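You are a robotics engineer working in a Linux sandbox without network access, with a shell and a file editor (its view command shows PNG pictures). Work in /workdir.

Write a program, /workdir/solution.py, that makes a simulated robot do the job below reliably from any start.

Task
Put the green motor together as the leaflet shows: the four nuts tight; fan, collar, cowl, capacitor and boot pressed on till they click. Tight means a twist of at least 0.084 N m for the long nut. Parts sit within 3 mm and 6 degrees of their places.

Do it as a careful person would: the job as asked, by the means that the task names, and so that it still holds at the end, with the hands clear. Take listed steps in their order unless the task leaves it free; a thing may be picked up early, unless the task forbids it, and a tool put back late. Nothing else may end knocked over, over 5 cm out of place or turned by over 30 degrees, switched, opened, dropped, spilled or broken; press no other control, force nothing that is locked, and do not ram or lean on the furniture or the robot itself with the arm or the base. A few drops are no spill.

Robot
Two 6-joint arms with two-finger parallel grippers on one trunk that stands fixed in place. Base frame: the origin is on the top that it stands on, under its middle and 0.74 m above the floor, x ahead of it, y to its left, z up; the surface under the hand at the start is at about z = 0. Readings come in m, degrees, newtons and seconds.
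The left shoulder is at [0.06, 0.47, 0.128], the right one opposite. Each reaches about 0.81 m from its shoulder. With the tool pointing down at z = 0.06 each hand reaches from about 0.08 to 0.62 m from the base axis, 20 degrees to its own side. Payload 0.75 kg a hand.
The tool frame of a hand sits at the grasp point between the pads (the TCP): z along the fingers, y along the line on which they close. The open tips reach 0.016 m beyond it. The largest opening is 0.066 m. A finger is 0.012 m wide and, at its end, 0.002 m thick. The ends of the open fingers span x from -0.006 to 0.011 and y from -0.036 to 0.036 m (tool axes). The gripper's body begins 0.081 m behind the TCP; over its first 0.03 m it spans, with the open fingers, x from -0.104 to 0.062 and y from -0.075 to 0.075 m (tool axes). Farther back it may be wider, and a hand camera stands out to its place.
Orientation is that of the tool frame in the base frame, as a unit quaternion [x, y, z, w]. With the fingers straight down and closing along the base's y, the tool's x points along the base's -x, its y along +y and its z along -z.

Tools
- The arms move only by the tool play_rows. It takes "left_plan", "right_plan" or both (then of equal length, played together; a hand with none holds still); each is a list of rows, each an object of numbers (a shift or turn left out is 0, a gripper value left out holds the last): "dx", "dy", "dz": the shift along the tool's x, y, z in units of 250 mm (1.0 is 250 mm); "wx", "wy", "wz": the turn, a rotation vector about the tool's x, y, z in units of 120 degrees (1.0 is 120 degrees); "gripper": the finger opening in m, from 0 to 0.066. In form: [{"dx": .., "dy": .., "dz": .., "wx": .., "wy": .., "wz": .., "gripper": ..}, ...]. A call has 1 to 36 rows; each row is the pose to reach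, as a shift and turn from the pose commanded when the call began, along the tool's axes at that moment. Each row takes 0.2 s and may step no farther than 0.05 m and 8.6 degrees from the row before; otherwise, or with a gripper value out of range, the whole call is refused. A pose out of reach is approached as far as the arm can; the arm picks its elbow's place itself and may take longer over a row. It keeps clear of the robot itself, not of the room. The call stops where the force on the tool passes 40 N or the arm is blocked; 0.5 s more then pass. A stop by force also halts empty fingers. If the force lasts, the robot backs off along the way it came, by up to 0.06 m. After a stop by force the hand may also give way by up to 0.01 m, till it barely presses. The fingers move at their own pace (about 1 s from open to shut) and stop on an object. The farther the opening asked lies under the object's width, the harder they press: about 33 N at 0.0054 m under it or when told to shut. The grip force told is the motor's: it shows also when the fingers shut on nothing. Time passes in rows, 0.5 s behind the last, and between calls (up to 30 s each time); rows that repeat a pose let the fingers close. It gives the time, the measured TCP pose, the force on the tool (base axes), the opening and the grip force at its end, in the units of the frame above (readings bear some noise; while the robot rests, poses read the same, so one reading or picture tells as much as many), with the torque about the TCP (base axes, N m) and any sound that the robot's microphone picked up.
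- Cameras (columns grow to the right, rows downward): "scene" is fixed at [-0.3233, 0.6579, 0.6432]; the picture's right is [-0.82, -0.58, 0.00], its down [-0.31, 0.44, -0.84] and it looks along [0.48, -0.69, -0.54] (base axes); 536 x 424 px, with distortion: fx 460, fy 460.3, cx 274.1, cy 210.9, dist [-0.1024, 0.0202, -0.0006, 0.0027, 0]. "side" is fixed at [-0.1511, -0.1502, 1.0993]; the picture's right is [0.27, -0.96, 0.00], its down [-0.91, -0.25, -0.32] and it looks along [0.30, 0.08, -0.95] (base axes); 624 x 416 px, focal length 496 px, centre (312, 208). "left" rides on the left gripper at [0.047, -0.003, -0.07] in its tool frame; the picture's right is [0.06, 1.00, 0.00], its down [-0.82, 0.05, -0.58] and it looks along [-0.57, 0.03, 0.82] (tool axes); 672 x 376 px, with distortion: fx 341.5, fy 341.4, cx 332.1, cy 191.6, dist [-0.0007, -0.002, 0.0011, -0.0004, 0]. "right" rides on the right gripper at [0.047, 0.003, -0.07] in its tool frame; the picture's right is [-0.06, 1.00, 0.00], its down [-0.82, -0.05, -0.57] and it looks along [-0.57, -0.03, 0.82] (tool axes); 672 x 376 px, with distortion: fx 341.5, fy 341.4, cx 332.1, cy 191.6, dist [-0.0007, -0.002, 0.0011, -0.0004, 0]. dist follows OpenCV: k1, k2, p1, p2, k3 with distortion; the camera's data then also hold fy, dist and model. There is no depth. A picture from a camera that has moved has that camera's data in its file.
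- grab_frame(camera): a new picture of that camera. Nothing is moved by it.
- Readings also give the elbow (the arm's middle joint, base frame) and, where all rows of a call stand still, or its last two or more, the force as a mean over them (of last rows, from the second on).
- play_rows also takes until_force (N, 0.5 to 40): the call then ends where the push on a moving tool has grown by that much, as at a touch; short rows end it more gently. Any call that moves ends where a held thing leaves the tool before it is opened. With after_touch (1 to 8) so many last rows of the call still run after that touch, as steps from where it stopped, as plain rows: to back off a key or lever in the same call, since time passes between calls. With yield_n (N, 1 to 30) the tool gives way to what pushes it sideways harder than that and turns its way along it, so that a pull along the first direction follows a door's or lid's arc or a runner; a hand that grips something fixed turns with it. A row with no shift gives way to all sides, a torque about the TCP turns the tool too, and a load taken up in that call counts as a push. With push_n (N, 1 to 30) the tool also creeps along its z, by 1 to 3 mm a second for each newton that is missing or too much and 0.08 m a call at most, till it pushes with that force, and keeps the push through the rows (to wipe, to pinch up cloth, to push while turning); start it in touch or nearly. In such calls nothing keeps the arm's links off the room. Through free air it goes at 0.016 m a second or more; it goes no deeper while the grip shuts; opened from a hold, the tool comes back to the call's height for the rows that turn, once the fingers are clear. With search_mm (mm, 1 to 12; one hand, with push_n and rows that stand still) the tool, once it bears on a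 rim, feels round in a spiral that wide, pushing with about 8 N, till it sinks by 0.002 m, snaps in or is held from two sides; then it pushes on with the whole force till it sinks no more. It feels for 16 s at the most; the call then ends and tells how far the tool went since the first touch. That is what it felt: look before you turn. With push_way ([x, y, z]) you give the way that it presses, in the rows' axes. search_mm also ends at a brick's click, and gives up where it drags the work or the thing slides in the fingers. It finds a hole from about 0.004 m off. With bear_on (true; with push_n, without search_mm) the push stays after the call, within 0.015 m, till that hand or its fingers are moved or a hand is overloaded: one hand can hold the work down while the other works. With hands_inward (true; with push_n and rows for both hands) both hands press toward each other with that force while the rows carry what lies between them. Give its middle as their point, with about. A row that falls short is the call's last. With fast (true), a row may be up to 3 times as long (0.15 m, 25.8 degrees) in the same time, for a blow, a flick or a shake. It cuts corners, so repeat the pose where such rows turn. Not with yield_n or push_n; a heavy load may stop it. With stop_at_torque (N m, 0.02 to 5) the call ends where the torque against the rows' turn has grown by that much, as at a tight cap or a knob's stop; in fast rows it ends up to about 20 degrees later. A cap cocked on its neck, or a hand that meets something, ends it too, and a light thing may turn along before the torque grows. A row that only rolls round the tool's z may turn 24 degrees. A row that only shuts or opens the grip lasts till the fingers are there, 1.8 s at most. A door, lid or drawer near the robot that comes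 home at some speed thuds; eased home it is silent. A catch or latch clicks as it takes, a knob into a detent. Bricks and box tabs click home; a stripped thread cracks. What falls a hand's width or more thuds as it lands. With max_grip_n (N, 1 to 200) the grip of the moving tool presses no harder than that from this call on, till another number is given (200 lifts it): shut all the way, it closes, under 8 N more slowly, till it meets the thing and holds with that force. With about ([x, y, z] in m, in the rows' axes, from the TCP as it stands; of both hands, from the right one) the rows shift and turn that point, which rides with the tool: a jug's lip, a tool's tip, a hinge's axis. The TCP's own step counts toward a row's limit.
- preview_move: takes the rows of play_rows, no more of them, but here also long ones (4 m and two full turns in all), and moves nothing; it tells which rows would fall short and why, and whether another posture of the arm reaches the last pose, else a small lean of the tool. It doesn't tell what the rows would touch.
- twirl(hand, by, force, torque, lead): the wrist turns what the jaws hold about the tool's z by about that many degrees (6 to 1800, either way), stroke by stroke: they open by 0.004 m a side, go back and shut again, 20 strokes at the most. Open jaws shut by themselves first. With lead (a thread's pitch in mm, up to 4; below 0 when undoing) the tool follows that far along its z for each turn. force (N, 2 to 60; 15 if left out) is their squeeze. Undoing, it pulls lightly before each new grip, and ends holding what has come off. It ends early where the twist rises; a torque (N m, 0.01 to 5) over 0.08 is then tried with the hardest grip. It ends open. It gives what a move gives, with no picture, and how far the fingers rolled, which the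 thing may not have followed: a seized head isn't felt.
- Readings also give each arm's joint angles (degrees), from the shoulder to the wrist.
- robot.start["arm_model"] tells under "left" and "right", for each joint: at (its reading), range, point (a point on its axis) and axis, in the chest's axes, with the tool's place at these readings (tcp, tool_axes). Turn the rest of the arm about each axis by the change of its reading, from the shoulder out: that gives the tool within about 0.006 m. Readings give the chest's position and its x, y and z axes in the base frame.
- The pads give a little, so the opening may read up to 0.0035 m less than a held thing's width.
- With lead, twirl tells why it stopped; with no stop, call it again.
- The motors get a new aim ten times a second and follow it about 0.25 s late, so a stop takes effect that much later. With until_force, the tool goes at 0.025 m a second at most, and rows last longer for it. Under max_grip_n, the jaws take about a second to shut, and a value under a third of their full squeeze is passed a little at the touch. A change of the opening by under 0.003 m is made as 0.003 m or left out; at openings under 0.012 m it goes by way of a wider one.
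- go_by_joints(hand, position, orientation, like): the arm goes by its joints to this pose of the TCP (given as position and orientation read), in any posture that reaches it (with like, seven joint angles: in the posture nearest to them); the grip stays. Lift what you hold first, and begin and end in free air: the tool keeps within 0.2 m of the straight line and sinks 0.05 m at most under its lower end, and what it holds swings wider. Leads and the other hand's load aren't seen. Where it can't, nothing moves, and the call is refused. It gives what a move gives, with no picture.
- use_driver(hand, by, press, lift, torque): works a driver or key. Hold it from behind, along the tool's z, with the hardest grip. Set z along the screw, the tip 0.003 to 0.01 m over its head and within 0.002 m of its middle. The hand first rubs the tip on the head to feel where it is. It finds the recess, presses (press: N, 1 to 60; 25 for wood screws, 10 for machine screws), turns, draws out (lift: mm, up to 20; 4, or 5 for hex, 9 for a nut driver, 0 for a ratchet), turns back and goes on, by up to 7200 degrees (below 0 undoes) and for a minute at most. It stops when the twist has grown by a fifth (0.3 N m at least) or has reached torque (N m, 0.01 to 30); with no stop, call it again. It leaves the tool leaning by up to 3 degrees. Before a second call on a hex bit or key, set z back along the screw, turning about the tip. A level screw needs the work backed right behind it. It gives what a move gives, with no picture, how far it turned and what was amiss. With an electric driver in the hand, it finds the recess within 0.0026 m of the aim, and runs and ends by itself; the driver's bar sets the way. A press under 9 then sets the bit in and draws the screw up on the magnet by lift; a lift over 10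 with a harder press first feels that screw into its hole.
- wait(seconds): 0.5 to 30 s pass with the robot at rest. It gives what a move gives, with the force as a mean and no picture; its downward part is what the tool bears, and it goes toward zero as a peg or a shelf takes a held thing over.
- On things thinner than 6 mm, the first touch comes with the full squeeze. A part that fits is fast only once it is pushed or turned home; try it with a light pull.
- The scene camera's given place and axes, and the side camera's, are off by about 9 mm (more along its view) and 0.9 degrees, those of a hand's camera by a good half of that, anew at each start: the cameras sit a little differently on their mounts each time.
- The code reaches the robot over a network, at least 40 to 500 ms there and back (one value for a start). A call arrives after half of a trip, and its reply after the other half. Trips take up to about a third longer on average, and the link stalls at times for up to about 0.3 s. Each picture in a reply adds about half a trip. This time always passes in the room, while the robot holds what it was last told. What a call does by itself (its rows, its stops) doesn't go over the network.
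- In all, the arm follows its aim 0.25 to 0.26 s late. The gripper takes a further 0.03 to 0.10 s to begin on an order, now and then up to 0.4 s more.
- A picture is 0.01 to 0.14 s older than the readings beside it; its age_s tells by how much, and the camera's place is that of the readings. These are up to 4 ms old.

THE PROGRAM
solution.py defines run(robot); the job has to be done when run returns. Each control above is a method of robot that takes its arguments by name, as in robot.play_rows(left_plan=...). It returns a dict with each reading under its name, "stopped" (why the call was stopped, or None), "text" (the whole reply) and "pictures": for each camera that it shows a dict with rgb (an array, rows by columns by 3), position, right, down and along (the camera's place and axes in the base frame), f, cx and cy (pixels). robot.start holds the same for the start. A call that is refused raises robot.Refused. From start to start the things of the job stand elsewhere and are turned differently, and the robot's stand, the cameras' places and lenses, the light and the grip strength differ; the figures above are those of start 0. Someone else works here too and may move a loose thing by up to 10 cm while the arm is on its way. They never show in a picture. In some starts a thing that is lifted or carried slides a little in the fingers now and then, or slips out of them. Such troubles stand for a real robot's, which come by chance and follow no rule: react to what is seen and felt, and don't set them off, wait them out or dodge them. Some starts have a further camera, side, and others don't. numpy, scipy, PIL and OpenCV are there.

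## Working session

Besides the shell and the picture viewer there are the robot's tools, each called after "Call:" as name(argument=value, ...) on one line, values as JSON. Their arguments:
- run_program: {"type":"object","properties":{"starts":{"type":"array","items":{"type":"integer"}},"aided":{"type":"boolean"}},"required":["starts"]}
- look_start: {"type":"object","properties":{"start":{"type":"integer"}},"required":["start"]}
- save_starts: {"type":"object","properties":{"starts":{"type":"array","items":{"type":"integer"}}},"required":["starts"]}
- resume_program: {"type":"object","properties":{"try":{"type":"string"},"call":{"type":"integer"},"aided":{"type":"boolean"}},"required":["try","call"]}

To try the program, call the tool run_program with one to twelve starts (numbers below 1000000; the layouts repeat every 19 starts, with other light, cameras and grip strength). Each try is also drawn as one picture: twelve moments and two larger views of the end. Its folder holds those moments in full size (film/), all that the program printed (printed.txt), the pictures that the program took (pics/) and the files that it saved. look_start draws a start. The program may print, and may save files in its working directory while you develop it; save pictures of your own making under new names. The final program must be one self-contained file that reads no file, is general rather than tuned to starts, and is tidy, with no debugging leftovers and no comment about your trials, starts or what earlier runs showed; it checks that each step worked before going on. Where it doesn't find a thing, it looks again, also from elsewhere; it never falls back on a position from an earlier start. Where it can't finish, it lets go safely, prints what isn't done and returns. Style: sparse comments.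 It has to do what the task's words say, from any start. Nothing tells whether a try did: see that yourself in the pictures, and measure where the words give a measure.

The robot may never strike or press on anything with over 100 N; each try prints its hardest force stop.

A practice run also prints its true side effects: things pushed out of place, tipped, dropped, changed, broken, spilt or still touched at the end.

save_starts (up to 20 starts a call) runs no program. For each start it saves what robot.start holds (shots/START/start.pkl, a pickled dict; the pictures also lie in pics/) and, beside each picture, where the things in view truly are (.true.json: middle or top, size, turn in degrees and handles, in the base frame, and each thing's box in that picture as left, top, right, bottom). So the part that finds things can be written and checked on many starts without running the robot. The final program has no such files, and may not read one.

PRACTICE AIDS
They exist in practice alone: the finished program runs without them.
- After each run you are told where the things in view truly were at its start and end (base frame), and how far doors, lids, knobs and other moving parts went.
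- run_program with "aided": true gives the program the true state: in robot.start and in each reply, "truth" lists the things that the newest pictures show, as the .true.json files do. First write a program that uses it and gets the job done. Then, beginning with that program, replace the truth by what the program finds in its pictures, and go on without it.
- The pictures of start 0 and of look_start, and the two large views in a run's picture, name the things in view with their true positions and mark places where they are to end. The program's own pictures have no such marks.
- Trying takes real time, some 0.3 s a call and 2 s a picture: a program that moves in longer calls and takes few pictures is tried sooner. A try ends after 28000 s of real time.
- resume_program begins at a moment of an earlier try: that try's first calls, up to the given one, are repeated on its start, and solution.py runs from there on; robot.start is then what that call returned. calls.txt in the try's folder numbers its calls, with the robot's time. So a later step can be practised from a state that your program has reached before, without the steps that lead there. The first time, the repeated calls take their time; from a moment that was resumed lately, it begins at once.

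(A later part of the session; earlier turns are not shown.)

```bash
cd /workdir; cat src/g_scene.py
```

```text
# ---------------------------------------------------------------- looking about

LOOSE = (BLOCK, ROTOR, SHIELD, COWL, FAN, BOOT, CAPACITOR, BEARING, SLINGER, SEAL, COLLAR, SPACER, NUT)


def pointing(yaw, tilt):
    """Tool axes with the camera's view along yaw and the fingers tilted that way."""
    return rz(yaw) @ ry(-tilt) @ DOWN


class Bench:
    """Both arms and what they know of the bench."""

    def __init__(self, robot):
        self.robot = robot
        self.world = World()
        self.arms = [Arm(robot, side, self.world.filter) for side in SIDES]
        self.left, self.right = self.arms
        self.housing = self.cup = None
        self.lens = {}
        for kind in LOOSE + (NUT,) * 3:
            self.world.add(kind, pose(), "lost")

    def outward(self, arm, point):
        return heading(point[:2] - arm.chain.shoulder[:2])

    def station(self, arm, bearing, radius, level, tilt=0.0, roll=0.0):
        """A pose by its bearing from the shoulder, counted from straight ahead toward the other arm."""
        yaw = bearing * arm.chain.sign
        return pose(arm.chain.shoulder * [1, 1, 0] + around(radius, yaw, level), pointing(yaw + roll, tilt))

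    def park(self, arm):
        home = self.station(arm, 35, 230, 280)
        if norm((arm.tool - home)[:3, 3]) > 30:
            self.travel(arm, home)

    def travel(self, arm, goal, grip=None, skip=()):
        """Takes a hand to a pose round whatever is in the way."""
        other = self.arms[arm is self.left]
        if norm((other.tool - goal)[:3, 3]) < 380 and not other.held:
            self.park(other)
        stretches = Room(self.world, skip).route(arm, goal, max(arm.width, grip or 0))
        if stretches is None:
            raise Trouble("no free way for the %s hand" % arm.side)
        rows = [row for stretch in stretches for row in arm.paced(stretch, 20 if arm.load > 0.3 else 28)]
        arm.follow(rows or [arm.chain.joints(goal)], grip)

    def look(self, arm, discover=True):
        view = arm.picture()
        view.gripped = arm.held and self.feel(view)
        self.study(view, discover)
        return view

    def feel(self, view):
        """Fits the held part in a picture, also where it has slid or swung; tells whether it was found."""
        arm, best = view.arm, None
        kind, view.screens = arm.held.kind, view.screens[:1]
        others = self.world.in_front(view, kind, arm.seen)
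        pivot = inverse(arm.grip) @ pose((kind.pad, 0, TIP - 4))

        def spread_of(slip, slide, swing):
            own = variances(slip, 0.4, slip, 0.5, swing, min(swing, 5))
            return transfer(pivot) @ own @ transfer(pivot).T + variances(0, 0, slide, 0, 0, 0)

        for k, (slip, slide, swing) in enumerate(((0.5, 0.4, 1), (1.2, 3, 4), (3.5, 4, 14), (2, 3, 8), (1, 1.5, 3))):
            fit = locate(view, kind, best.place if k > 2 else arm.seen, spread_of(slip, slide, swing), others)
            note("feel", kind.name, slip, fit.score, fit.paint, step_between(arm.grip, arm.mount @ fit.place))  # dev
            if best is None or fit.score > best.score + (0.08 if k < 3 else 0.04):
                best = fit
            if best.score > 0.72:
                break
        for swing in (25, -25, 50, -50, 75, -75) * (best.score < 0.5 or kind is ROTOR.lying):
            fit = locate(view, kind, arm.seen @ pivot @ pose(axes=ry(swing)) @ inverse(pivot), spread_of(2, 3, 10), others)
            note("swing", swing, fit.score)  # dev
            if fit.score > max(best.score, 0.55):
                best = fit
        note_fit(view, arm.held, best)  # dev
        if best.score > 0.42:
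            arm.seen = best.place
        arm.aim(view)
        return best.score > 0.42

    def study(self, view, discover=True):
        """Brings everything that a picture shows up to date."""
        world = self.world
        view.clutter = world.shapes(view, world.present())
        distance = lambda thing: norm(thing.middle - view.camera[:3, 3])
        for thing in sorted(world.present(), key=lambda t: distance(t) / t.kind.size):
            kind, middle = thing.kind, carry(inverse(view.camera), thing.middle)
            size = kind.size * view.focal[0] / distance(thing)
            if kind is LEAFLET or thing in view.fits or middle[2] < 20 or size < 9 or not view.inside(view.project(middle), -size):
                continue
            loose = thing.state == "loose"
            if loose and thing.fallen and kind.twin and size > 22:
                world.either_way(view, thing)
            fit = world.match(view, thing)
            shown = fit.count > 20 and (fit.share > 0.25 or fit.count > 50)
            good = shown and (fit.support > 0.55 and fit.merit > (0.9 if thing.missed else 0.72) if loose else fit.score > 0.55)
            good = good and world.accept(view, thing, fit)
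            if not good and loose and fit.share > 0.5 and size > 22:
                wide = world.match(view, thing, variances(4, 4, 2, 1, 1, 5))
                note("wide", kind.name, fit.score, wide.score, wide.merit, step_between(thing.pose, view.camera @ wide.place))  # dev
                if wide.merit > 0.95 and wide.share > 0.5:
                    world.filter.reset(thing, STANDING + variances(0, 0, 1, 0, 0, 0))
                    fit, good = wide, world.accept(view, thing, wide)
            if good:
                view.fits[thing], thing.missed = fit, False
                sight = lambda eye: unit(eye - thing.middle)
                if thing.glimpse is None or fit.merit > 0.9 and size > 13 and sight(thing.glimpse) @ sight(view.camera[:3, 3]) < 0.96:
                    thing.glimpse, thing.last = None, thing.middle
            elif loose and fit.share > 0.8 and size > 13:
                world.miss(thing)
            if loose and shown and fit.merit < 0.95:
                view.doubts[thing] = fit.merit
            note_fit(view, thing, fit)  # dev
        if discover:
            self.find_more(view)
        note_view(self, view)  # dev

    @contextmanager
    def recall(self, view):
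        """Puts an earlier picture where the arm is now known to have stood."""
        arm, now = view.arm, view.arm.q
        arm.stand(view.q)
        arm.aim(view)
        yield view
        arm.stand(now)

    def find_more(self, view):
        world = self.world
        (block,), (rotor,) = world.of(BLOCK), world.of(ROTOR)
        for fit in world.discover(view, STAND)[:1] if rotor.missed else ():
            world.put(block, BLOCK, upright(view.camera @ fit.place))
            world.accept(view, block, fit)
            world.put(rotor, ROTOR, shifted(block.pose, ROTOR_IN_BLOCK * UP), variances(2, 2, 0.3, 1, 1, 0.1))
            note("found stand", block.pose[:2, 3], fit.score, fit.paint)  # dev
        for kind in filter(self.lacking, LOOSE):
            gone = [t for t in world.of(kind) if t.missed and t.last is not None]
            stances = ([kind] * (kind not in (BLOCK, ROTOR) or not rotor.missed) + [kind.lying] * bool(gone)
                       + [kind.inverted] * any(t.fallen for t in gone))
            found = [(fit, stance) for stance in filter(None, stances) for fit in world.discover(view, stance)]
            for fit, stance in sorted(found, key=lambda pair: -pair[0].merit):
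                self.enter(view, stance, fit)

    def enter(self, view, kind, fit):
        """Books a fit as a part that is lacking, also in place of another that suits the picture less."""
        world, place = self.world, view.camera @ fit.place
        place = upright(place, world.ground(place[:3, 3]) * (kind.size < 35))
        gap = lambda thing: norm((thing.pose - place)[:2, 3])
        beaten = [t for t, merit in view.doubts.items() if gap(t) < 0.3 * (kind.width + t.kind.width) and merit < fit.merit - 0.12]
        taken = Room(world, beaten + [t for t in world.things if t.missed]).points - place[:3, 3]
        mistakes = sum(other is kind and norm(carry(place, kind.middle) - spot) < 8 for other, spot in world.decoys)
        sight = view.camera[:3, 3] - carry(place, kind.middle)
        if unit(sight)[2] < 0.5 or kind.size * view.focal[0] / norm(sight) < (10 if kind.on_side else 8):
            return
        if fit.merit < 0.8 + 0.15 * mistakes or norm(taken[np.abs(taken[:, 2] - 10) < 8, :2], axis=1).min() < 0.3 * kind.width + 2:
            return
        for thing in beaten:
            note("beaten", thing.kind.name, view.doubts[thing])  # dev
            thing.state, thing.missed = "lost", True
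        for thing in sorted((t for t in world.of(kind) if t.missed), key=lambda t: 20 if t.last is None else norm(t.last - place[:3, 3]))[:1]:
            note("found", kind.name, type(kind).__name__, place[:3, 3], heading(place[:, 0]), fit.score, fit.paint)  # dev
            world.put(thing, kind, place, glimpse=view.camera[:3, 3])
            view.doubts.pop(thing, None)
            if fit.merit < 0.95:
                view.doubts[thing] = fit.merit
            if world.accept(view, thing, fit):
                view.fits[thing] = fit

    def calibrate(self, arm):
        """Learns the errors of an arm from its fingers and from views of the housing."""
        world, views, mounted = self.world, [], 0
        for bearing, radius, level in ((77, 300, 270), (60, 300, 290), (92, 300, 290), (75, 220, 330), (75, 370, 290)):
            self.travel(arm, self.station(arm, bearing, radius, level, 5), OPEN)
            view = self.lens[arm.side] = arm.picture()
            if not mounted:
                arm.mount = inverse(arm.nominal.tool(arm.q)) @ view.told
                mounted += world.calibrate_mount(view)
                arm.aim(view)
            fit = next((f for f in world.discover(view, HOUSING) if f.score > 0.66), None) if not self.housing else None
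            if fit:
                place = upright(view.camera @ fit.place)
                place = place @ pose(axes=rz(-90 * round(heading(place[:, 0]) / 90)))
                self.housing = world.add(HOUSING, place, "fixed", variances(30, 30, 0.1, 0.05, 0.05, 10))
                fit = world.match(view, self.housing)
            elif self.housing:
                fit = max((world.match(view, self.housing, variances([spread] * 3, [spread / 10] * 3))
                           for spread in (0, 3, 8)), key=lambda f: f.score)
            note("first look", arm.side, mounted, fit and fit.score)  # dev
            if mounted and fit and fit.score > 0.66 and world.accept(view, self.housing, fit):
                break
        else:
            raise Trouble("the housing was not found")
        centre = self.housing.pose[:3, 3]
        yaw = self.outward(arm, centre)
        for back, level, roll, tilt in ((75, 225, 0, 0), (45, 215, 45, 10), (45, 215, -45, 10), (125, 220, 0, 20)):
            self.travel(arm, pose(centre - around(back, yaw + roll) + level * UP, pointing(yaw + roll, tilt)))
            views.append(self.look(arm, discover=False))
        return views

    def find_cup(self, views):
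        spots = [self.housing.pose @ pose(around(CUP_RADIUS, angle)) for angle in range(0, 360, 90)]
        merits = np.zeros(4)
        for view in views:
            for i, spot in enumerate(spots):
                place = inverse(view.camera) @ spot
                fit = locate(view, CUP, place, variances(0.7, 0.7, 0.7, 0.3, 0.3, 0.3), self.world.in_front(view, CUP, place))
                merits[i] += fit.count * (fit.score - 0.5)
        note("cup", merits)  # dev
        if merits.max() < 10:
            raise Trouble("the capacitor's cup was not found")
        self.cup = self.world.add(CUP, spots[merits.argmax()], "fixed")
        self.world.filter.reset(self.cup, variances(0.4, 0.4, 0.3, 0.05, 0.05, 0.05), self.housing)

    def find_leaflet(self, views):
        """Places the leaflet where its border has paper inside and something darker outside."""
        share = np.linspace(-1, 1, 9)
        border = np.array([(210 * s, 0) for s in share[1:-1]] * 2 + [(210 * w, 130 + 110 * s) for w in (-1, 1) for s in share])
        inward = np.array([(0, 1)] * 14 + [(1, 0)] * 9 + [(-1, 0)] * 9)
        board = np.array([(0, 1, 0), unit((135, 0, 265))])

        def pixels(view, poses, own):
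            flat = (own[:, 0] + 1j * own[:, 1]) * np.exp(1j * np.radians(poses[:, 2:])) + poses[:, :1] + 1j * poses[:, 1:2]
            seen = carry(inverse(view.camera), np.dstack([flat.real, flat.imag, own[:, 2] + 0 * flat.real]))
            return np.where(seen[..., 2:] > 30, view.project(seen), -9).astype(np.float32)

        def merit(poses, depth):
            total = np.zeros(len(poses))
            for view in views:
                light = ramp(view.tones[2] * (view.tones[1] < 0.3), 1.1, 1.3)
                layers = np.float32(np.dstack([light, ~view.cover(view.screens, 4)]))
                for batch in np.array_split(np.arange(len(poses)), 12):
                    inner, outer = (cv2.remap(layers, pixels(view, poses[batch], (border + by * inward) @ board), None,
                                              cv2.INTER_NEAREST) for by in (depth, -depth))
                    total[batch] += ((inner - outer)[..., 0] * (inner * outer)[..., 1]).sum(1)
            return total

        poses = np.mgrid[220:520:10.0, -220:221:12.0, -24:25:4.0].reshape(3, -1).T
        best = poses[merit(poses, 11).argmax()]
        poses = best + np.mgrid[-16:17:2.0, -18:19:3.0, -5:5.1:1.0].reshape(3, -1).T
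        merits = merit(poses, 4)
        x, y, yaw = poses[merits.argmax()]
        note("leaflet", x, y, yaw, merits.max())  # dev
        if merits.max() > 10:
            self.world.add(LEAFLET, pose((x, y, 0), rz(yaw)), "fixed")

    def survey(self):
        for arm in self.arms:
            arm.sync()
        for arm in self.arms:
            home = arm.chain.joints(self.station(arm, 35, 230, 280))
            arm.follow(arm.paced(np.linspace(arm.joints, home, 30)), OPEN)
        views = []
        for arm in (self.right, self.left):
            views += self.calibrate(arm)
            self.park(arm)
        for view in views:
            view.camera = view.arm.chain.tool(view.q + view.arm.deviation(view.q)) @ view.arm.mount
        self.find_cup(views)
        self.find_leaflet(views)
        for view in views:
            with self.recall(view):
                self.study(view)
        self.seek(LOOSE, views)

    def watch(self, point, count=3, distances=(60, 110)):
        """Gives pictures of a point, each from another side."""
        used = []
        for _ in range(count):
            room, options = Room(self.world), []
            for arm, yaw, back in itertools.product(self.arms, range(0, 360, 20), distances):
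                axes = pointing(yaw, 5)
                tool = pose(point - axes @ (-back / 1.6, 0, back), axes)
                if not arm.held and arm.reach(tool) is not None and room.clearance(tool, OPEN) > 12:
                    camera = tool @ arm.mount
                    hidden_share = screened([(t.kind.solids, inverse(camera) @ t.pose) for t in self.world.present()],
                                            carry(inverse(camera), point + around(14, range(0, 360, 45), 3))).mean()
                    novelty = min([abs(wrap(yaw - other)) for other in used] + [70])
                    options.append((norm((tool - arm.tool)[:3, 3]) / 5 + back / 3 + 100 * hidden_share - 2 * novelty, yaw, arm, tool))
            if not options:
                return
            _, yaw, arm, tool = min(options, key=lambda option: option[0])
            used.append(yaw)
            self.travel(arm, tool, OPEN)
            yield self.look(arm)

    def confirm(self, thing):
        """Takes a closer look at a thing that has been seen only once."""
        for _ in self.watch(thing.middle, 2, (100, 140)):
            if thing.glimpse is None or thing.missed:
                return
        self.world.miss(thing)

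    def lacking(self, kind):
        return any(thing.missed for thing in self.world.of(kind))

    def coverage(self, view, spots):
        """How well a picture would show a small thing at each of these spots."""
        seen = carry(inverse(view.camera), spots)
        pixels = view.project(seen)
        shown = view.inside(pixels, 20) & (seen[:, 2] > 50)
        mask = view.cover(view.screens + self.world.shapes(view, [t for t in self.world.present() if t.kind.height > 20]), 12)
        shown[shown] = ~mask[tuple(pixels[shown].astype(int).T[::-1])]
        return shown * ramp(norm(seen, axis=1), 460, 300) * ramp((view.camera[2, 3]) / norm(seen, axis=1), 0.55, 0.8)

    def seek(self, kinds, views=(), most=16):
        """Looks at what has been seen least of the bench till all things of these kinds are found."""
        spots = np.mgrid[-130:445:12.0, -528:529:12.0, 8:9].reshape(3, -1).T
        unseen = np.where(cKDTree(Room.FIXED).query(spots)[0] > 15, 1.0, 0.0)
        for view in views:
            unseen *= 1 - 0.85 * self.coverage(view, spots)
        for _ in range(most):
            wanted = [kind for kind in kinds if self.lacking(kind)]
            if not wanted:
                return True
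            likely = np.where((np.abs(spots[:, 1]) < 420) & (spots[:, 0] < 390), 1.0, 0.2)
            for thing in self.world.things:
                if thing.kind.base in wanted and thing.missed and thing.last is not None:
                    away = norm((spots - thing.last)[:, :2], axis=1)
                    likely += 20 * np.exp(-(away / 110) ** 4) + 4 * np.exp(-(away / 220) ** 2)
            options, room = [], Room(self.world)
            for arm in [arm for arm in self.arms if not arm.held]:
                view = copy.copy(self.lens[arm.side])
                view.screens = [(fingers(OPEN), inverse(arm.mount))]
                for bearing, radius, roll in itertools.product(range(-5, 135, 15), range(140, 540, 65), (-60, 0, 60)):
                    tool = self.station(arm, bearing, radius, 215 + 45 * self.lacking(ROTOR), -10, roll)
                    if arm.reach(tool) is not None and norm(tool - arm.tool) > 15 and room.clearance(tool, OPEN) > 22:
                        view.camera = tool @ arm.mount
                        gain = (likely * unseen * self.coverage(view, spots)).sum()
                        options.append((gain / (1 + norm((tool - arm.tool)[:3, 3]) / 900), arm, tool))
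            _, arm, tool = max(options, key=lambda option: option[0])
            note("seek", [k.name for k in wanted], arm.side, tool[:3, 3], _)  # dev
            self.travel(arm, tool, OPEN)
            unseen *= 1 - 0.85 * self.coverage(self.look(arm), spots)
        return False


def upright(place, level=0.0):
    return pose((*place[:2, 3], level), rz(heading(place[:, 0])))
```

```bash
cd /workdir; cat src/h_hand.py
```

```text
# ---------------------------------------------------------------- taking and putting down

TILTS = (0, 10, 20, -10, 30, -20, 40, -28)
HOVER = 45.0
SEAL_HELD = 19.35


def backed(tool, by):
    return shifted(tool, -by * tool[:3, 2])


def openings(kind):
    """Openings with which to come down on a thing: a roomy one and one for tight corners."""
    return min(kind.width + 16, OPEN), kind.width + 7


def grasp_at(kind, yaw, tilt):
    """The tool's pose in the frame of a thing that it grasps."""
    axes, sine = pointing(yaw, tilt), np.sin(np.radians(tilt))
    flat = kind.height < 20 and not kind.on_side
    tips = rz(yaw) @ ((10 if kind.wall else 4 * flat) * sine, kind.wall, kind.tips + 5.2 * abs(sine) * flat)
    return pose(tips + (kind.hold, 0, 0) - axes @ (kind.pad, 0, TIP), axes)


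def righted(kind, grip):
    """The stance that lies a quarter turn nearer to upright, and a held part's pose as such."""
    grip = grip @ pose(axes=rz(180 * (kind.period == 180 and grip[2, 0] > 0))) @ kind.turned
    if kind.on_side:
        return kind.base, grip
    return kind.base.lying, grip @ pose(axes=rz(heading(grip[2]))) @ inverse(kind.base.lying.turned)


def effort(arm, tools):
    """How awkward it is to pass through these poses; infinite if it cannot be done."""
    joints = []
    for tool in tools:
        joints.append(arm.reach(tool))
        if joints[-1] is None or abs(joints[-1][5] - joints[0][5]) > 180:
            return np.inf
    failed = sum(norm(tools[0] - other) < 25 and norm(step_between(tools[0], other)) < 25 for other in arm.failures)
    strain = lambda q: max(0, 50 - q[2], q[2] - 140) / 12 + max(0, 20 - q[4], q[4] - 110) / 5
    return 4 * failed + max(abs(q[5]) / 110 + abs(q[3]) / 40 + strain(q) for q in joints)


def easiest(arm, options, room, width, bound=np.inf, extra=lambda key: 0):
    """The effort and the key of the best among runs of poses, allowing for the room round them."""
    queue = sorted((effort(arm, tools) + extra(key), False, key) for key, tools in options.items())
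    while queue and queue[0][0] < bound:
        cost, checked, key = heapq.heappop(queue)
        if not checked:
            gap = 14.0
            for tool in options[key]:
                gap = room.clearance(tool, width, most=gap) if gap > 2 else gap
            if gap > 2:
                heapq.heappush(queue, (cost + (14 - gap) / 3, True, key))
        elif arm.clears_body(options[key][0]):
            return cost, key
    return np.inf, None


class Hands(Bench):
    """Picks parts up and sets them down."""

    def grasp(self, arm, kind, place, tilt, room, bound=np.inf, yaws=None):
        """The effort and the tool's pose of the best grasp with this tilt."""
        skew = lambda yaw: abs(wrap(yaw - 30, 60)) / 7 * (kind is NUT)
        yaws = yaws or range(0, 360, 180 if kind.on_side else 10)
        tools = {yaw: place @ grasp_at(kind, yaw, tilt) for yaw in yaws if skew(yaw) < 3}
        options = {yaw: (tool, backed(tool, HOVER), shifted(tool, 35 * UP)) for yaw, tool in tools.items()}
        for extra, width in zip((0, 4), openings(kind)):
            cost, yaw = easiest(arm, options, room, width, bound - extra, skew)
            if yaw is not None:
                break
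        return cost + extra, tools.get(yaw)

    def upending(self, kind, place, room, bound=np.inf):
        """The effort, arm and grasp that best take a fallen thing with the hand tilted far, a lying one from its top end."""
        best = (bound, None, None)
        for arm, tilt in itertools.product(self.arms, (44, 38, -35, -29) if kind.on_side else (44, -35)):
            extra = (44 - abs(tilt)) / 6
            yaws = kind.on_side and range(180 * (tilt > 0), 180 * (tilt > 0) + 360, kind.period)
            cost, tool = self.grasp(arm, kind, place, tilt, room, best[0] - extra, yaws)
            if tool is not None:
                best = cost + extra, arm, tool
        return best

    def delivery(self, arm, kind, grip, stations, room, bound=np.inf, keyed=True):
        """The effort and the part's turn with which it best passes through these poses."""
        yaws = range(0, 360, kind.period if keyed and (kind is SHIELD or kind.on_side) else 10)
        options = {yaw: [place @ pose(axes=rz(yaw)) @ inverse(grip) for place in stations] for yaw in yaws}
        return easiest(arm, options, room, kind.width + 9, bound)

    def choose(self, thing, stations, tilts):
        """The effort, arm and grasp that best take a thing to its stations."""
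        room, best = Room(self.world, [thing]), (np.inf, None, None)
        for tilt, arm in itertools.product(tilts, self.arms):
            cost = abs(tilt - 5) / 12
            taking, tool = self.grasp(arm, thing.kind, thing.pose, tilt, room, best[0] - cost)
            if tool is not None:
                cost += taking
                cost += self.delivery(arm, thing.kind, inverse(tool) @ thing.pose, stations, room, best[0] - cost)[0]
                if cost < best[0]:
                    best = cost, arm, tool
        return best

    def free_spots(self, thing):
        """Upright poses on the bench with room round them, the roomiest first."""
        points = Room(self.world, [thing]).points[:, :2]
        spots = np.mgrid[-15:331:15.0, -360:361:15.0].reshape(2, -1).T
        gaps = np.minimum(cKDTree(points).query(spots)[0] - thing.kind.radius, 60)
        return [(gap, pose((*spot, 0))) for gap, spot in sorted(zip(gaps, spots.tolist()), reverse=True) if gap > 18]

    def approach(self, arm, thing, tool, width):
        """Takes the hand down to a pose at a thing, correcting by sight; gives that pose as it now stands."""
        kind, planned = thing.kind, thing.pose

        def goal():
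            keyed, moved = kind is NUT or kind.on_side, step_between(planned, thing.pose)
            if thing.kind is not kind or norm(moved[:3]) > 12 or keyed and abs(moved[5]) > 35:
                raise Trouble("the %s is not as it had been" % kind.name)
            if keyed:
                return upright(thing.pose, thing.pose[2, 3]) @ inverse(planned) @ tool
            return shifted(tool, (thing.pose - planned)[:3, 3])

        arm.failures.append(tool)
        self.travel(arm, backed(tool, HOVER), width and max(width, min(kind.width + 16, OPEN) * (thing.state == "loose")))
        for gap in (14 + kind.height - kind.tips if kind.height < 30 else 20, 0):
            view = self.look(arm)
            if thing not in view.fits and thing.state != "placed" and (gap or width):
                self.world.miss(thing)
                raise Trouble("the %s was not where it had been" % kind.name)
            if Room(self.world, [thing]).clearance(goal(), width) < 0:
                raise Trouble("something is in the way of the %s" % kind.name)
            if not gap and arm.width > width + 3:
                arm.open_to(width)
                arm.glide(backed(goal(), 4 + kind.height - kind.tips if kind.height < 30 else 12), 5.0)
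                arm.settle(backed(goal(), norm((goal() - arm.tool)[:3, 3])), (PAD, 0, TIP), (0.8, 1.5, 1.5, 3))
            arm.glide(backed(goal(), gap), 5.0)
        return goal

    def clasp(self, arm, thing, tool):
        """Closes the fingers on a thing with the grasp that was planned for it."""
        kind, (wide, narrow) = thing.kind, openings(thing.kind)
        width = wide if Room(self.world, [thing]).clearance(tool, wide) > 2 else narrow
        goal = self.approach(arm, thing, tool, width)
        within = (1.0 if kind.base is NUT else 1.4, 0.9 if kind.height < 20 else 2.0, 1.5, 3.0)
        arm.settle(goal(), (PAD, 0, TIP), within)
        self.look(arm, discover=False)
        arm.settle(goal(), (PAD, 0, TIP), 1.2 * np.array(within))
        grip = inverse(arm.tool) @ thing.pose
        if kind.base is SEAL:
            arm.pinch(SEAL_HELD)
            grip = inverse(arm.tool) @ thing.pose
        else:
            arm.open_to(0, kind.squeeze)
        note("closed", kind.name, arm.width, arm.reply[arm.side + "_finger_force"], grip[:3, 3])  # dev
        if not min(kind.width, kind.base.width) - 4.5 < arm.width < kind.width + 2.5 + 3 * bool(kind.wall):
            arm.open_to(width)
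            if thing.state != "placed":
                self.world.miss(thing)
            raise Trouble("the fingers missed the %s" % kind.name)
        grip[1, 3] -= carry(grip, (kind.hold, 0, kind.tips))[1] + kind.wall
        if kind.base is NUT and arm.width < NUT.width + 0.3:
            grip = grip @ kind.turned
            grip = grip @ pose(axes=rz(wrap(heading(grip[1]), 60))) @ inverse(kind.turned)
        arm.held, arm.seen, arm.gauge, arm.slipped, thing.state = thing, inverse(arm.mount) @ grip, kind.width, False, "held"
        arm.failures.pop()

    def take(self, arm, thing, tool, lift=35 * UP):
        self.clasp(arm, thing, tool)
        arm.load = thing.kind.mass
        arm.glide(shifted(arm.tool, lift), 6.0, free=False)
        self.inspect(arm)

    def stand_up(self, thing):
        """Turns a fallen part a quarter toward upright, after moving it to where there is room for that if need be.

        The rotor is lifted by its shaft till it hangs, and stays in the hand.
        """
        kind, onward = thing.kind, lambda spot, room, bound: self.upending(thing.kind, spot, room, bound)[0]
        _, arm, tool = self.upending(kind, thing.pose, Room(self.world, [thing]))
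        if arm is None:
            if not self.relay(thing, onward):
                self.drag(thing)
            return
        note("stand up", kind.name, type(kind).__name__, arm.side, _, 180 - lean_of(tool), arm.chain.joints(tool))  # dev
        self.take(arm, thing, tool, thing.pose[:3, :3] @ (-60, 0, 160) if kind.base is ROTOR else 35 * UP)
        thing.kind, grip = righted(kind, arm.grip)
        arm.seen = inverse(arm.mount) @ grip
        if kind.base is not ROTOR:
            self.set_down(arm, self.landing(thing, [(0, arm, grip)], onward)[1] if thing.kind.on_side else None)

    def inspect(self, arm):
        if not self.look(arm).gripped:
            raise Trouble("the %s is not in the fingers as it should be" % arm.held.kind.name)

    def let_go(self, arm):
        """Opens the fingers and books the part as standing on the bench under them."""
        thing, arm.held, arm.load = arm.held, None, 0.0
        place = upright(arm.tool @ arm.grip, ROTOR_IN_BLOCK * (thing.kind is ROTOR))
        self.world.put(thing, thing.kind, place, variances(2, 2, 0.1, 0.1, 0.1, 8))
        thing.missed, thing.fallen = arm.slipped, thing.fallen or arm.slipped
        arm.open_to(arm.gauge + 10)

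    def rise(self, arm):
        """Takes a hand straight up out of wherever it has got to."""
        room, tool = Room(self.world), arm.tool
        height = next((h for h in range(25, 150, 10) if room.clearance(shifted(tool, h * UP), arm.width, arm.burden) > 5), 35)
        with suppress(Trouble):
            arm.glide(shifted(tool, height * UP), 5.0, free=False)
            arm.sync()

    def set_down(self, arm, given=None):
        """Stands the held part on a spot that is given or near, as level as the hand allows; the rotor in its block."""
        thing, room = arm.held, Room(self.world)
        merit = lambda option: option[0] - norm((option[1] - arm.tool)[:2, 3]) / 8
        spots = [given] * (given is not None) + [s for _, s in sorted(self.free_spots(thing), key=merit, reverse=True)[:120:4]]
        if thing.kind is ROTOR:
            spots = [shifted(self.world.of(BLOCK)[0].pose, ROTOR_IN_BLOCK * UP)]

        def grip():
            axis = np.cross(arm.grip[:3, 2], -UP)
            return pose(arm.grip[:3, 3], turn(unit(axis) * min(lean, 180 - lean_of(arm.grip))) @ arm.grip[:3, :3])

        def tool(height):
            place = spot @ pose(axes=rz(yaw)) @ inverse(grip())
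            return shifted(place, (spot[2, 3] + height - carry(place @ arm.grip, thing.kind.cloud)[:, 2].min()) * UP)

        for lean, spot in itertools.product((0, 6, 12, 18, 25, 35, 90), spots):
            yaw = self.delivery(arm, thing.kind, grip(), [shifted(spot, h * UP) for h in (0, 30)], room, keyed=spot is given)[1]
            if yaw is not None and room.route(arm, tool(30), arm.width):
                break
        else:
            raise Trouble("the %s cannot be set down" % thing.kind.name)
        note("set down", lean, spot[:2, 3], 180 - lean_of(tool(0)), arm.chain.joints(tool(0)))  # dev
        self.travel(arm, tool(30))
        self.look(arm)
        if thing.kind is ROTOR:
            arm.settle(tool(26), arm.grip[:3, 3], (0.7, 2, 1.5, 8))
        arm.glide(tool(4), 6.0)
        arm.glide(tool(-1), 2.0, free=False)
        self.let_go(arm)
        arm.glide(shifted(backed(arm.tool, 25), 15 * UP))
        self.look(arm)

    def landing(self, thing, ways, onward):
        """Picks one of these ways (effort, arm, grip) and the free spot from which a thing then goes on most easily."""
        kind, room, best = thing.kind, Room(self.world, [thing]), (np.inf, None, None)
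        spots = [spot for spot in self.free_spots(thing) if abs(spot[1][1, 3]) < 200 and ways]
        for (gap, spot), yaw in itertools.product(spots[:40:3] + spots[40::7], range(0, kind.period, 60) if kind.on_side else [0]):
            spot = spot @ pose(axes=rz(yaw))
            bound = best[0] - ways[0][0] - (60 - gap) / 20
            further = onward(spot, room, bound)
            for way in ways * bool(further < bound):
                cost, arm, grip = way
                cost += further + (60 - gap) / 20
                cost += self.delivery(arm, kind, grip, [spot, shifted(spot, 30 * UP)], room, best[0] - cost)[0]
                if cost < best[0]:
                    best = cost, way, spot
        return best[1:]

    def relay(self, thing, onward):
        """Moves a thing to a spot from which it can go on; tells whether there was a way."""
        room = Room(self.world, [thing])
        grasps = [(*self.grasp(arm, thing.kind, thing.pose, tilt, room), arm) for arm in self.arms for tilt in TILTS]
        ways = [(cost, arm, inverse(tool) @ thing.pose) for cost, tool, arm in grasps if tool is not None]
        way, spot = self.landing(thing, sorted(ways, key=lambda way: way[0])[:3], onward)
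        if way:
            _, arm, grip = way
            note("relay", _, arm.side, 180 - lean_of(grip), spot[:2, 3])  # dev
            self.take(arm, thing, thing.pose @ inverse(grip))
            self.set_down(arm, spot)
        return bool(way)

    def drag(self, thing):
        """Draws a flat thing out of a corner with the shut fingers on top of it."""
        kind, room, best = thing.kind, Room(self.world, [thing]), (np.inf,)
        heights = room.points[:, 2] - thing.pose[2, 3]
        low, high = (cKDTree(room.points[(heights > 0.8) & (heights < level), :2]) for level in (kind.height + 3, 200))
        moves = []
        for way, length in itertools.product(range(0, 360, 15), (25, 40, 55)):
            track = thing.pose[:2, 3] + around(np.linspace(0, length, 8), [way] * 8)[:, :2]
            gaps = low.query(track)[0] - kind.radius
            if gaps.min() > min(gaps[0], 3) - 0.7 and gaps[-1] > 6:
                moves.append((high.query(track[-1])[0] - length / 10, way, length))
        for _, way, length in sorted(moves, reverse=True)[:8]:
            move = around(length, way)
            onward = min(self.grasp(arm, kind, shifted(thing.pose, move), tilt, room, 9)[0] for arm in self.arms for tilt in TILTS)
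            tools = {}
            for yaw, tilt in itertools.product(range(0, 360, 10), (20, -20, 30, -28)):
                axes = pointing(yaw, tilt)
                corner = axes @ (PAD + 4 * np.sign(tilt), 0, TIP)
                tools[yaw, tilt] = pose(thing.pose[:3, 3] + (kind.height + 3) * UP - corner, axes)
            options = {key: (tool, backed(tool, HOVER), shifted(tool, move - 6 * UP)) for key, tool in tools.items()}
            for arm in self.arms:
                cost, key = easiest(arm, options, room, 0)
                if cost + min(onward, 20) < best[0]:
                    best = cost + min(onward, 20), arm, tools[key], move
        if best[0] == np.inf or kind.height > 25:
            raise Trouble("the %s is out of reach" % kind.name)
        cost, arm, tool, move = best
        note("drag", cost, arm.side, 180 - lean_of(tool), move)  # dev
        tool = self.approach(arm, thing, tool, 0)()
        arm.settle(tool, (PAD, 0, TIP), (1.5, 1.5, 3, 5))
        arm.plunge((PAD, 0, TIP), 8)
        arm.glide(shifted(tool, move - 8 * UP), 3.0, start=shifted(tool, -8 * UP), free=False)
        place = shifted(thing.pose, move)
        self.world.put(thing, kind, upright(place, self.world.ground(place[:3, 3])))
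        self.rise(arm)
        arm.open_to(OPEN / 2)
        self.look(arm)
```

```bash
cd /workdir; cat src/i_job.py; cat src/z_dev.py | head -0; cat /tmp/f0.txt /tmp/f5.txt
```

```text
# ---------------------------------------------------------------- the job

STROKE = 119.0
ATTEMPTS = 10


class Step:
    """One part's way in, by the heights of its foot.

    At each gate it has to pass a rim; a part that clicks comes to rest lead above its home till it is pressed.
    """

    def __init__(self, kind, guide, home, gates, lead=0.0, covers=(), angle=0):
        self.kind, self.guide, self.home, self.gates = kind, guide, home, gates
        self.rest, self.covers, self.angle = home + lead, covers, angle
        self.thing, self.tight, self.done = None, False, False


def steps():
    return [Step(ROTOR, "housing", ROTOR_HOME, (66.0,)),
            Step(SLINGER, "shaft", 105.5, (SHAFT_TOP,)),
            Step(BEARING, "shaft", 113.5, (SHAFT_TOP,)),
            Step(SHIELD, "shaft", RIM_TOP, (SHAFT_TOP - 18.2, STUD_TOP), covers=(SLINGER, BEARING)),
            *(Step(NUT, "stud", 114.8, (STUD_TOP,), angle=angle) for angle in (45, 225, 135, 315)),
            Step(SEAL, "shaft", 129.5, (SHAFT_TOP,)),
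            Step(SPACER, "shaft", 137.5, (SHAFT_TOP,)),
            Step(FAN, "shaft", 146.6, (SHAFT_TOP,), 1.5),
            Step(COLLAR, "shaft", 168.5, (SHAFT_TOP,), 1.5),
            Step(COWL, "housing", 114.6, (152.0, 119.3), 2.2, covers=(ROTOR, SEAL, SPACER, FAN, COLLAR)),
            Step(CAPACITOR, "cup", CUP_FLOOR, (CUP_TOP,), 5.5),
            Step(BOOT, "capacitor", CUP_FLOOR + 44.8, (CUP_FLOOR + 56,), 1.5)]


class Job(Hands):
    def __init__(self, robot):
        super().__init__(robot)
        self.steps = steps()
        self.troubles = (Trouble, robot.Refused, ValueError)

    def base(self, step):
        """The thing that guides a step's part."""
        guides = {"shaft": self.world.of(ROTOR), "cup": [self.cup], "capacitor": self.world.of(CAPACITOR)}
        return guides.get(step.guide, [self.housing])[0]

    def station_of(self, step, level):
        """The part's pose when its foot is at this level on its way in."""
        base = self.housing if step.kind is SHIELD and level < STUD_TOP + 10 else self.base(step)
        foot = {ROTOR: ROTOR_HOME, CAPACITOR: CUP_FLOOR}.get(base.kind, 0.0)
        offset = around(STUD_RADIUS if step.guide == "stud" else 0, step.angle, level - foot)
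        return pose(carry(base.pose, offset), self.housing.pose[:3, :3])

    def above(self, step):
        return {ROTOR: STUD_TOP + 10, SHIELD: SHAFT_TOP + 10, COWL: SHAFT_TOP + 10}.get(step.kind, step.gates[0] + 16)

    def stations(self, step):
        stations = [self.station_of(step, level) for level in (step.home + 4, step.gates[0], self.above(step))]
        return stations + [stations[0] @ pose(axes=rz(-STROKE * k / 4)) for k in range(1, 5) if step.kind is NUT]

    def fetch(self, step):
        """Gets the step's part into a hand that can put it in."""
        kind, tilts = step.kind, (0,) if step.kind is NUT else TILTS

        def onward(spot, room, bound):
            return min((cost + self.grasp(arm, kind, spot, tilt, room, bound - cost)[0] for cost, tilt, arm in ways), default=np.inf)

        for _ in range(10):
            for arm in self.arms:
                if arm.held:
                    return arm
            if all(t.missed for t in self.world.of(kind, "loose")):
                self.seek([kind])
            things = sorted((t for t in self.world.of(kind, "loose") if not t.missed), key=lambda t: abs(t.pose[1, 3]))
            if not things:
                raise Trouble("the %s was not found" % kind.name)
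            things = [t for t in things if t.glimpse is None] or things
            if things[0].glimpse is not None:
                self.confirm(things[0])
                continue
            if things[0].kind is not kind:
                self.stand_up(things[0])
                continue
            things = [t for t in things if t.kind is kind]
            cost, arm, tool, thing = min(((*self.choose(t, self.stations(step), tilts), t) for t in things), key=lambda plan: plan[0])
            if cost < np.inf:
                note("plan", kind.name, arm.side, cost, thing.pose[:3, 3], "tilt", 180 - lean_of(tool), arm.chain.joints(tool))  # dev
                self.take(arm, thing, tool)
                return arm
            room = Room(self.world)
            ways = sorted(((self.delivery(arm, kind, inverse(grasp_at(kind, 30, tilt)), self.stations(step), room)[0], tilt, arm)
                           for arm in self.arms for tilt in tilts[:3]), key=lambda way: way[0])[:3]
            ways = [way for way in ways if way[0] < np.inf]
            if not any(self.relay(thing, onward) for thing in things):
                self.drag(things[0])
        raise Trouble("the %s is out of reach" % kind.name)

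    def vantage(self, arm, step, tool):
        """A pose with a free straight way to this one, from which the held part does not hide where it is to go."""
        room, level = Room(self.world), min(step.gates[0] + 30 * (step.kind is ROTOR), SHAFT_TOP)
        level = SHAFT_TOP if step.kind in (SHIELD, COWL) else level
        mouth = carry(self.station_of(step, level), around({"stud": 3, "cup": 17, "capacitor": 15}.get(step.guide, 5), range(0, 360, 30)))
        ahead, best = unit(-tool[:3, 0] * [1, 1, 0]), (-1, tool)
        for offsets in (range(0, 22, 7), range(-10, -81, -10)):
            for by in offsets:
                moved = shifted(tool, by * ahead)
                if arm.reach(moved) is None or room.clearance(moved, arm.width, arm.burden) < 5:
                    break
                seen = carry(inverse(moved @ arm.mount), mouth)
                shown = (~screened([(fingers(round(arm.width)), inverse(arm.mount)), (arm.held.kind.solids, arm.seen)], seen)
                         & (np.abs(seen[:, 1] / seen[:, 2]) < 0.5)).mean() - abs(by) / 250
                if shown > best[0]:
                    best = shown, moved
        return best[1]

    def line_up(self, arm, step):
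        """Brings the held part over its place; gives the turn with which it is to go in."""
        kind = step.kind
        for _ in range(3):
            grip = arm.grip
            cost, yaw = self.delivery(arm, kind, grip, self.stations(step), Room(self.world))
            if yaw is None:
                raise Trouble("the %s cannot be brought to its place" % kind.name)
            tool = self.station_of(step, self.above(step)) @ pose(axes=rz(yaw)) @ inverse(grip)
            note("deliver", cost, yaw, arm.chain.joints(tool))  # dev
            self.travel(arm, self.vantage(arm, step, tool))
            self.inspect(arm)
            if norm(step_between(grip, arm.grip)) < 5:
                break
        return yaw

    def insert(self, arm, step):
        """Threads the held part on and takes it down to where it rests."""
        kind, yaw = step.kind, self.line_up(arm, step)
        tool = lambda level: self.station_of(step, level) @ pose(axes=rz(yaw)) @ inverse(arm.grip)
        foot = lambda: self.level(arm.tool @ arm.grip)
        arm.glide(tool(self.above(step)))
        self.left.clicks = self.right.clicks = 0
        for gate in step.gates:
            first, through = gate == step.gates[0], max(gate - 2.4, step.rest + 0.8)
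            within = (0.5 if first and kind is not ROTOR else 0.9, 1.6, 1.2, 0.4 if kind is SHIELD else 5.0)
            for _ in range(4):
                arm.glide(tool(gate + 9), 6.0, free=first)
                self.look(arm, discover=False)
                arm.glide(tool(gate + 4.5), 2.5, free=first)
                contact = carry(arm.grip, {ROTOR: 33, SHIELD: 18.2 * first}.get(kind, 0) * UP)
                arm.settle(tool(gate), contact, within, 4.0)
                self.look(arm, discover=False)
                arm.settle(tool(gate), contact, 1.1 * np.array(within), 4.0)
                note_truth(kind)  # dev
                checkpoint(self, "gate " + kind.name)  # dev
                arm.plunge(contact, foot() - gate + 6)
                note("gate", gate, "foot", foot(), "off", carry(arm.tool, contact) - carry(tool(foot()), contact), arm.force)  # dev
                for radius in (0.5, 0.75, 1.0):
                    if foot() > through:
                        arm.wiggle(radius)
                        note("wiggled", foot(), carry(arm.tool, contact) - carry(tool(foot()), contact), arm.force)  # dev
                self.look(arm, discover=False)
                note_truth(kind)  # dev
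                if foot() < through + 0.3:
                    break
            else:
                raise Trouble("the %s does not go in" % kind.name)
        step.thing = arm.held
        if kind is NUT:
            self.screw(arm, step)
        else:
            if foot() > step.rest + 8:
                arm.glide(tool(step.rest + 5), 5.0, free=False)
                note("near", foot(), arm.force)  # dev
            arm.plunge(arm.grip[:3, 3], foot() - step.rest + 3.5)
            note("seat", foot(), arm.force)  # dev
        self.release(arm, step)
        self.rise(arm)

    def level(self, place):
        return carry(inverse(self.housing.pose), place[:3, 3])[2]

    def fast(self, step):
        """Whether a part has been drawn tight or has clicked, if it is one that has to."""
        return step.tight if step.kind is NUT else step.rest == step.home or self.left.clicks + self.right.clicks > 0

    def book(self, step, level, yaw):
        """Notes that the step's part sits on its guide."""
        thing, place = step.thing, self.station_of(step, level)
        thing.pose, thing.state, thing.missed = place @ pose(axes=rz(yaw - heading(place[:, 0]))), "placed", False
        self.world.filter.reset(thing, variances(0.4, 0.4, 1.0, 0.5, 0.5, 2.0), self.base(step))

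    def release(self, arm, step):
        place = arm.tool @ arm.grip
        self.let_go(arm)
        level = step.home if self.fast(step) else self.level(place) if step.kind is NUT else step.rest
        self.book(step, level, heading(place[:, 0]))

    def check(self, step):
        """Looks for the part along its way in; gives the height of its foot."""
        thing, kind, world = step.thing, step.kind, self.world
        arm = min(self.arms, key=lambda arm: norm(arm.tool[:3, 3] - thing.middle))
        here = [self.look(arm)] if norm(arm.tool[:3, 3] - thing.middle) < 110 + kind.height else []
        for view in itertools.chain(here, self.watch(carry(thing.pose, min(kind.height, 90) * UP))):
            fit, booked = view.fits.get(thing), (self.level(thing.pose), heading(thing.pose[:, 0]))
            if not (fit and fit.score > 0.7 and fit.paint > 0.4):
                trials = []
                for level, yaw in itertools.product(np.arange(step.home, step.gates[0] + 3, 4), range(0, 1 + 45 * (kind is NUT), 15)):
                    self.book(step, level, booked[1] + yaw)
                    cocked = level > step.gates[0] - 8
                    trial = world.match(view, thing, variances(cocked, cocked, 2, [1 + 10 * cocked] * 2, 5))
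                    trials.append((trial.score * (trial.paint > 0.4) * (trial.count > 20), view.camera @ trial.place))
                score, place = max(trials, key=lambda trial: trial[0])
                note("along", kind.name, score, self.level(place), fit and fit.score, booked[0])  # dev
                better = score > (fit.score + 0.08 if fit and fit.paint > 0.4 else 0.6)
                self.book(step, *((self.level(place) + lean_of(place) // 6, heading(place[:, 0])) if better else booked))
                if not (better or fit and fit.paint > 0.4):
                    continue
            note("checked", kind.name, fit and fit.score, fit and fit.paint, step_between(self.station_of(step, step.home), thing.pose))  # dev
            note_truth(kind)  # dev
            return self.level(thing.pose)
        thing.last, thing.state, thing.missed, step.thing = thing.middle, "lost", True, None
        raise Trouble("the %s is not on its place" % kind.name)

    def press(self, step):
        """Presses a part home with the fingertips, which straddle the shaft."""
        checkpoint(self, "press " + step.kind.name)  # dev
        thing, kind, tip = step.thing, step.kind, np.array([PAD, 0, TIP])
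        fork, top = max(kind.width / 2 + 3.5, 12.2), carry(thing.pose, (kind.height + 5) * UP)
        tools = {yaw: pose(top - pointing(yaw, 0) @ tip, pointing(yaw, 0)) for yaw in range(0, 360, 10)}
        options, room = {yaw: (tool, backed(tool, HOVER)) for yaw, tool in tools.items()}, Room(self.world, [thing])
        _, yaw, arm = min(((*easiest(arm, options, room, fork + 10), arm) for arm in self.arms),
                          key=lambda way: way[0] + norm(way[2].tool[:3, 3] - top) / 100)
        if yaw is None:
            raise Trouble("the %s cannot be pressed" % kind.name)
        goal = self.approach(arm, thing, tools[yaw], fork + 10)
        for slack in (1.0, 1.1):
            arm.settle(shifted(goal(), -5 * UP), tip, slack * np.array((0.5 + (kind.width > 25), 1.8, 1.5, 8)), 4.5)
            if slack == 1:
                self.look(arm, discover=False)
        arm.open_to(fork)
        arm.failures.pop()
        if self.level(thing.pose) > step.rest + 4:
            arm.glide(shifted(goal(), (step.rest - self.level(thing.pose)) * UP), 2.5, start=goal(), free=False)
        arm.plunge(tip, self.level(arm.tool) - TIP - kind.height - step.rest + 3)
        note("touch", self.level(arm.tool) - TIP - kind.height, arm.width, carry(arm.tool, tip) - carry(goal(), tip), arm.force)  # dev
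        for force in (14, 20, 25, 29, 33, 36, 39, 46):
            clicked = self.fast(step)
            done = arm.push(tip, force)
            note("push", force, self.level(arm.tool) - TIP - kind.height, carry(arm.tool, tip) - carry(goal(), tip), arm.force)  # dev
            if clicked or self.fast(step) and force > 30 or not done:
                break
        if done:
            arm.push(tip, 0)
        arm.glide(shifted(arm.tool, 6 * UP), 2.0, free=False)
        arm.open_to(fork + 20)
        self.book(step, step.home if self.fast(step) else step.rest, heading(thing.pose[:, 0]))
        self.rise(arm)

    def rescrew(self, step):
        """Takes a nut that is on its stud anew and screws it on."""
        thing, room = step.thing, Room(self.world, [step.thing])
        tools = {yaw: thing.pose @ grasp_at(NUT, yaw, 0) for yaw in range(30, 390, 60)}
        options = {yaw: [backed(tool, HOVER)] + [thing.pose @ pose(axes=rz(-STROKE * k / 4)) @ grasp_at(NUT, yaw, 0) for k in range(5)]
                   for yaw, tool in tools.items()}
        _, yaw, arm = min(((*easiest(arm, options, room, NUT.width + 9), arm) for arm in self.arms), key=lambda way: way[0])
        if yaw is None:
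            raise Trouble("the nut cannot be taken on its stud")
        self.clasp(arm, thing, tools[yaw])
        self.screw(arm, step)
        self.release(arm, step)
        self.rise(arm)

    def screw(self, arm, step):
        """Runs a nut down its stud stroke by stroke and draws it tight."""
        checkpoint(self, "screw")  # dev
        foot = lambda: self.level(arm.tool @ arm.grip)
        start, level = arm.command[5], foot()
        for stroke in range(26):
            free = arm.send(arm.rolls(STROKE), stop_at_torque=0.06)
            note("stroke", stroke, free, foot(), arm.width, arm.reply[arm.side + "_torque"][2], arm.force)  # dev
            if not free and self.tighten(arm):
                step.tight = True
                return
            level = max(level - STROKE / 360, step.home)
            back = [arm.command] + arm.rolls((start - arm.command[5]) * arm.chain.sign)
            rest = back[-1].copy()
            if stroke == 0 or not free:
                rest[:5] = (arm.q - arm.lag(arm.q, 0.5 * np.eye(6)[1]))[:5]
            rest[1] += 0.1 * np.clip(foot() - level, 0, 2)
            arm.send(back + [rest] * 2, [NUT.width + 7] * (len(back) + 1) + [NUT.width - 4])
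            if arm.width < NUT.width - 3:
                raise Trouble("the nut has left the fingers")
        raise Trouble("the nut does not get tight")

    def tighten(self, arm):
        """Turns on slowly; tells whether the nut has stood up to a firm twist."""
        arm.open_to(0)
        twists = [0.0]
        for _ in range(12):
            arm.send(arm.rolls(1.5 if twists[-1] > 0.12 else 4))
            twists.append(arm.reply[arm.side + "_torque"][2])
            note("tighten", twists[-1], arm.q[5], arm.width)  # dev
            if min(twists[-2:]) > 0.17:
                arm.send(arm.rolls(-1))
                return True
        return False

    def recover(self, step):
        """Gets the hands empty and clear after a trouble."""
        for arm in self.arms:
            thing = arm.held
            if thing and arm.slipped and norm((arm.tool @ arm.grip - self.station_of(step, step.home))[:2, 3]) < 12:
                step.thing = thing
            if thing and thing is step.thing:
                self.release(arm, step)
            elif thing and arm.slipped:
                self.let_go(arm)
            if thing or Room(self.world).clearance(arm.tool, arm.width) < 12 or arm.tool[2, 3] < 50:
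                self.rise(arm)
                self.look(arm)
            if arm.held:
                self.set_down(arm)

    def advance(self, step):
        """Takes a step on from wherever it stands, till it is seen to be done."""
        if not step.thing:
            self.insert(self.fetch(step), step)
        for tried in range(4):
            high = self.check(step) - step.home > (3.0 if tried or step.rest > step.home else 2.0)
            if self.fast(step) and not high:
                for kind in step.covers:
                    self.world.of(kind)[0].state = "covered"
                step.done = True
                return
            if step.kind is NUT:
                step.tight = False
                self.rescrew(step)
            else:
                self.press(step)
        raise Trouble("the %s does not go home" % step.kind.name)

    def work(self):
        if not self.cup:
            self.survey()
            note_world(self)  # dev
        for step in self.steps:
            step.done |= step.kind.name in OPTS.get("skip", "")  # dev
            for attempt in itertools.count(1):
                try:
                    if attempt > 1:
                        self.recover(step)
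                    if not step.done:
                        checkpoint(self, step.kind.name)  # dev
                        self.advance(step)
                    break
                except self.troubles as trouble:
                    note("TROUBLE", trouble, "" if isinstance(trouble, Trouble) else traceback.format_exc())  # dev
                    if "not found" in str(trouble) and DEV.get("lost") is step: raise  # dev
                    if "not found" in str(trouble): DEV["lost"] = step  # dev
                    if attempt == ATTEMPTS:
                        raise

    def finish(self):
        """Lets go of everything, takes the hands away and tells what is left."""
        left = [step for step in self.steps if not step.done]
        if left and self.cup:
            with suppress(*self.troubles):
                self.recover(left[0])
        for arm in self.arms:
            with suppress(*self.troubles):
                self.park(arm)
        print("Not done: " + ", ".join(step.kind.name for step in left) if left else "The motor is put together.")


def run(robot):
    job = Job(robot)
    try:
        job.work()
    except job.troubles as trouble:
        print("Stopped:", trouble)
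    job.finish()
```

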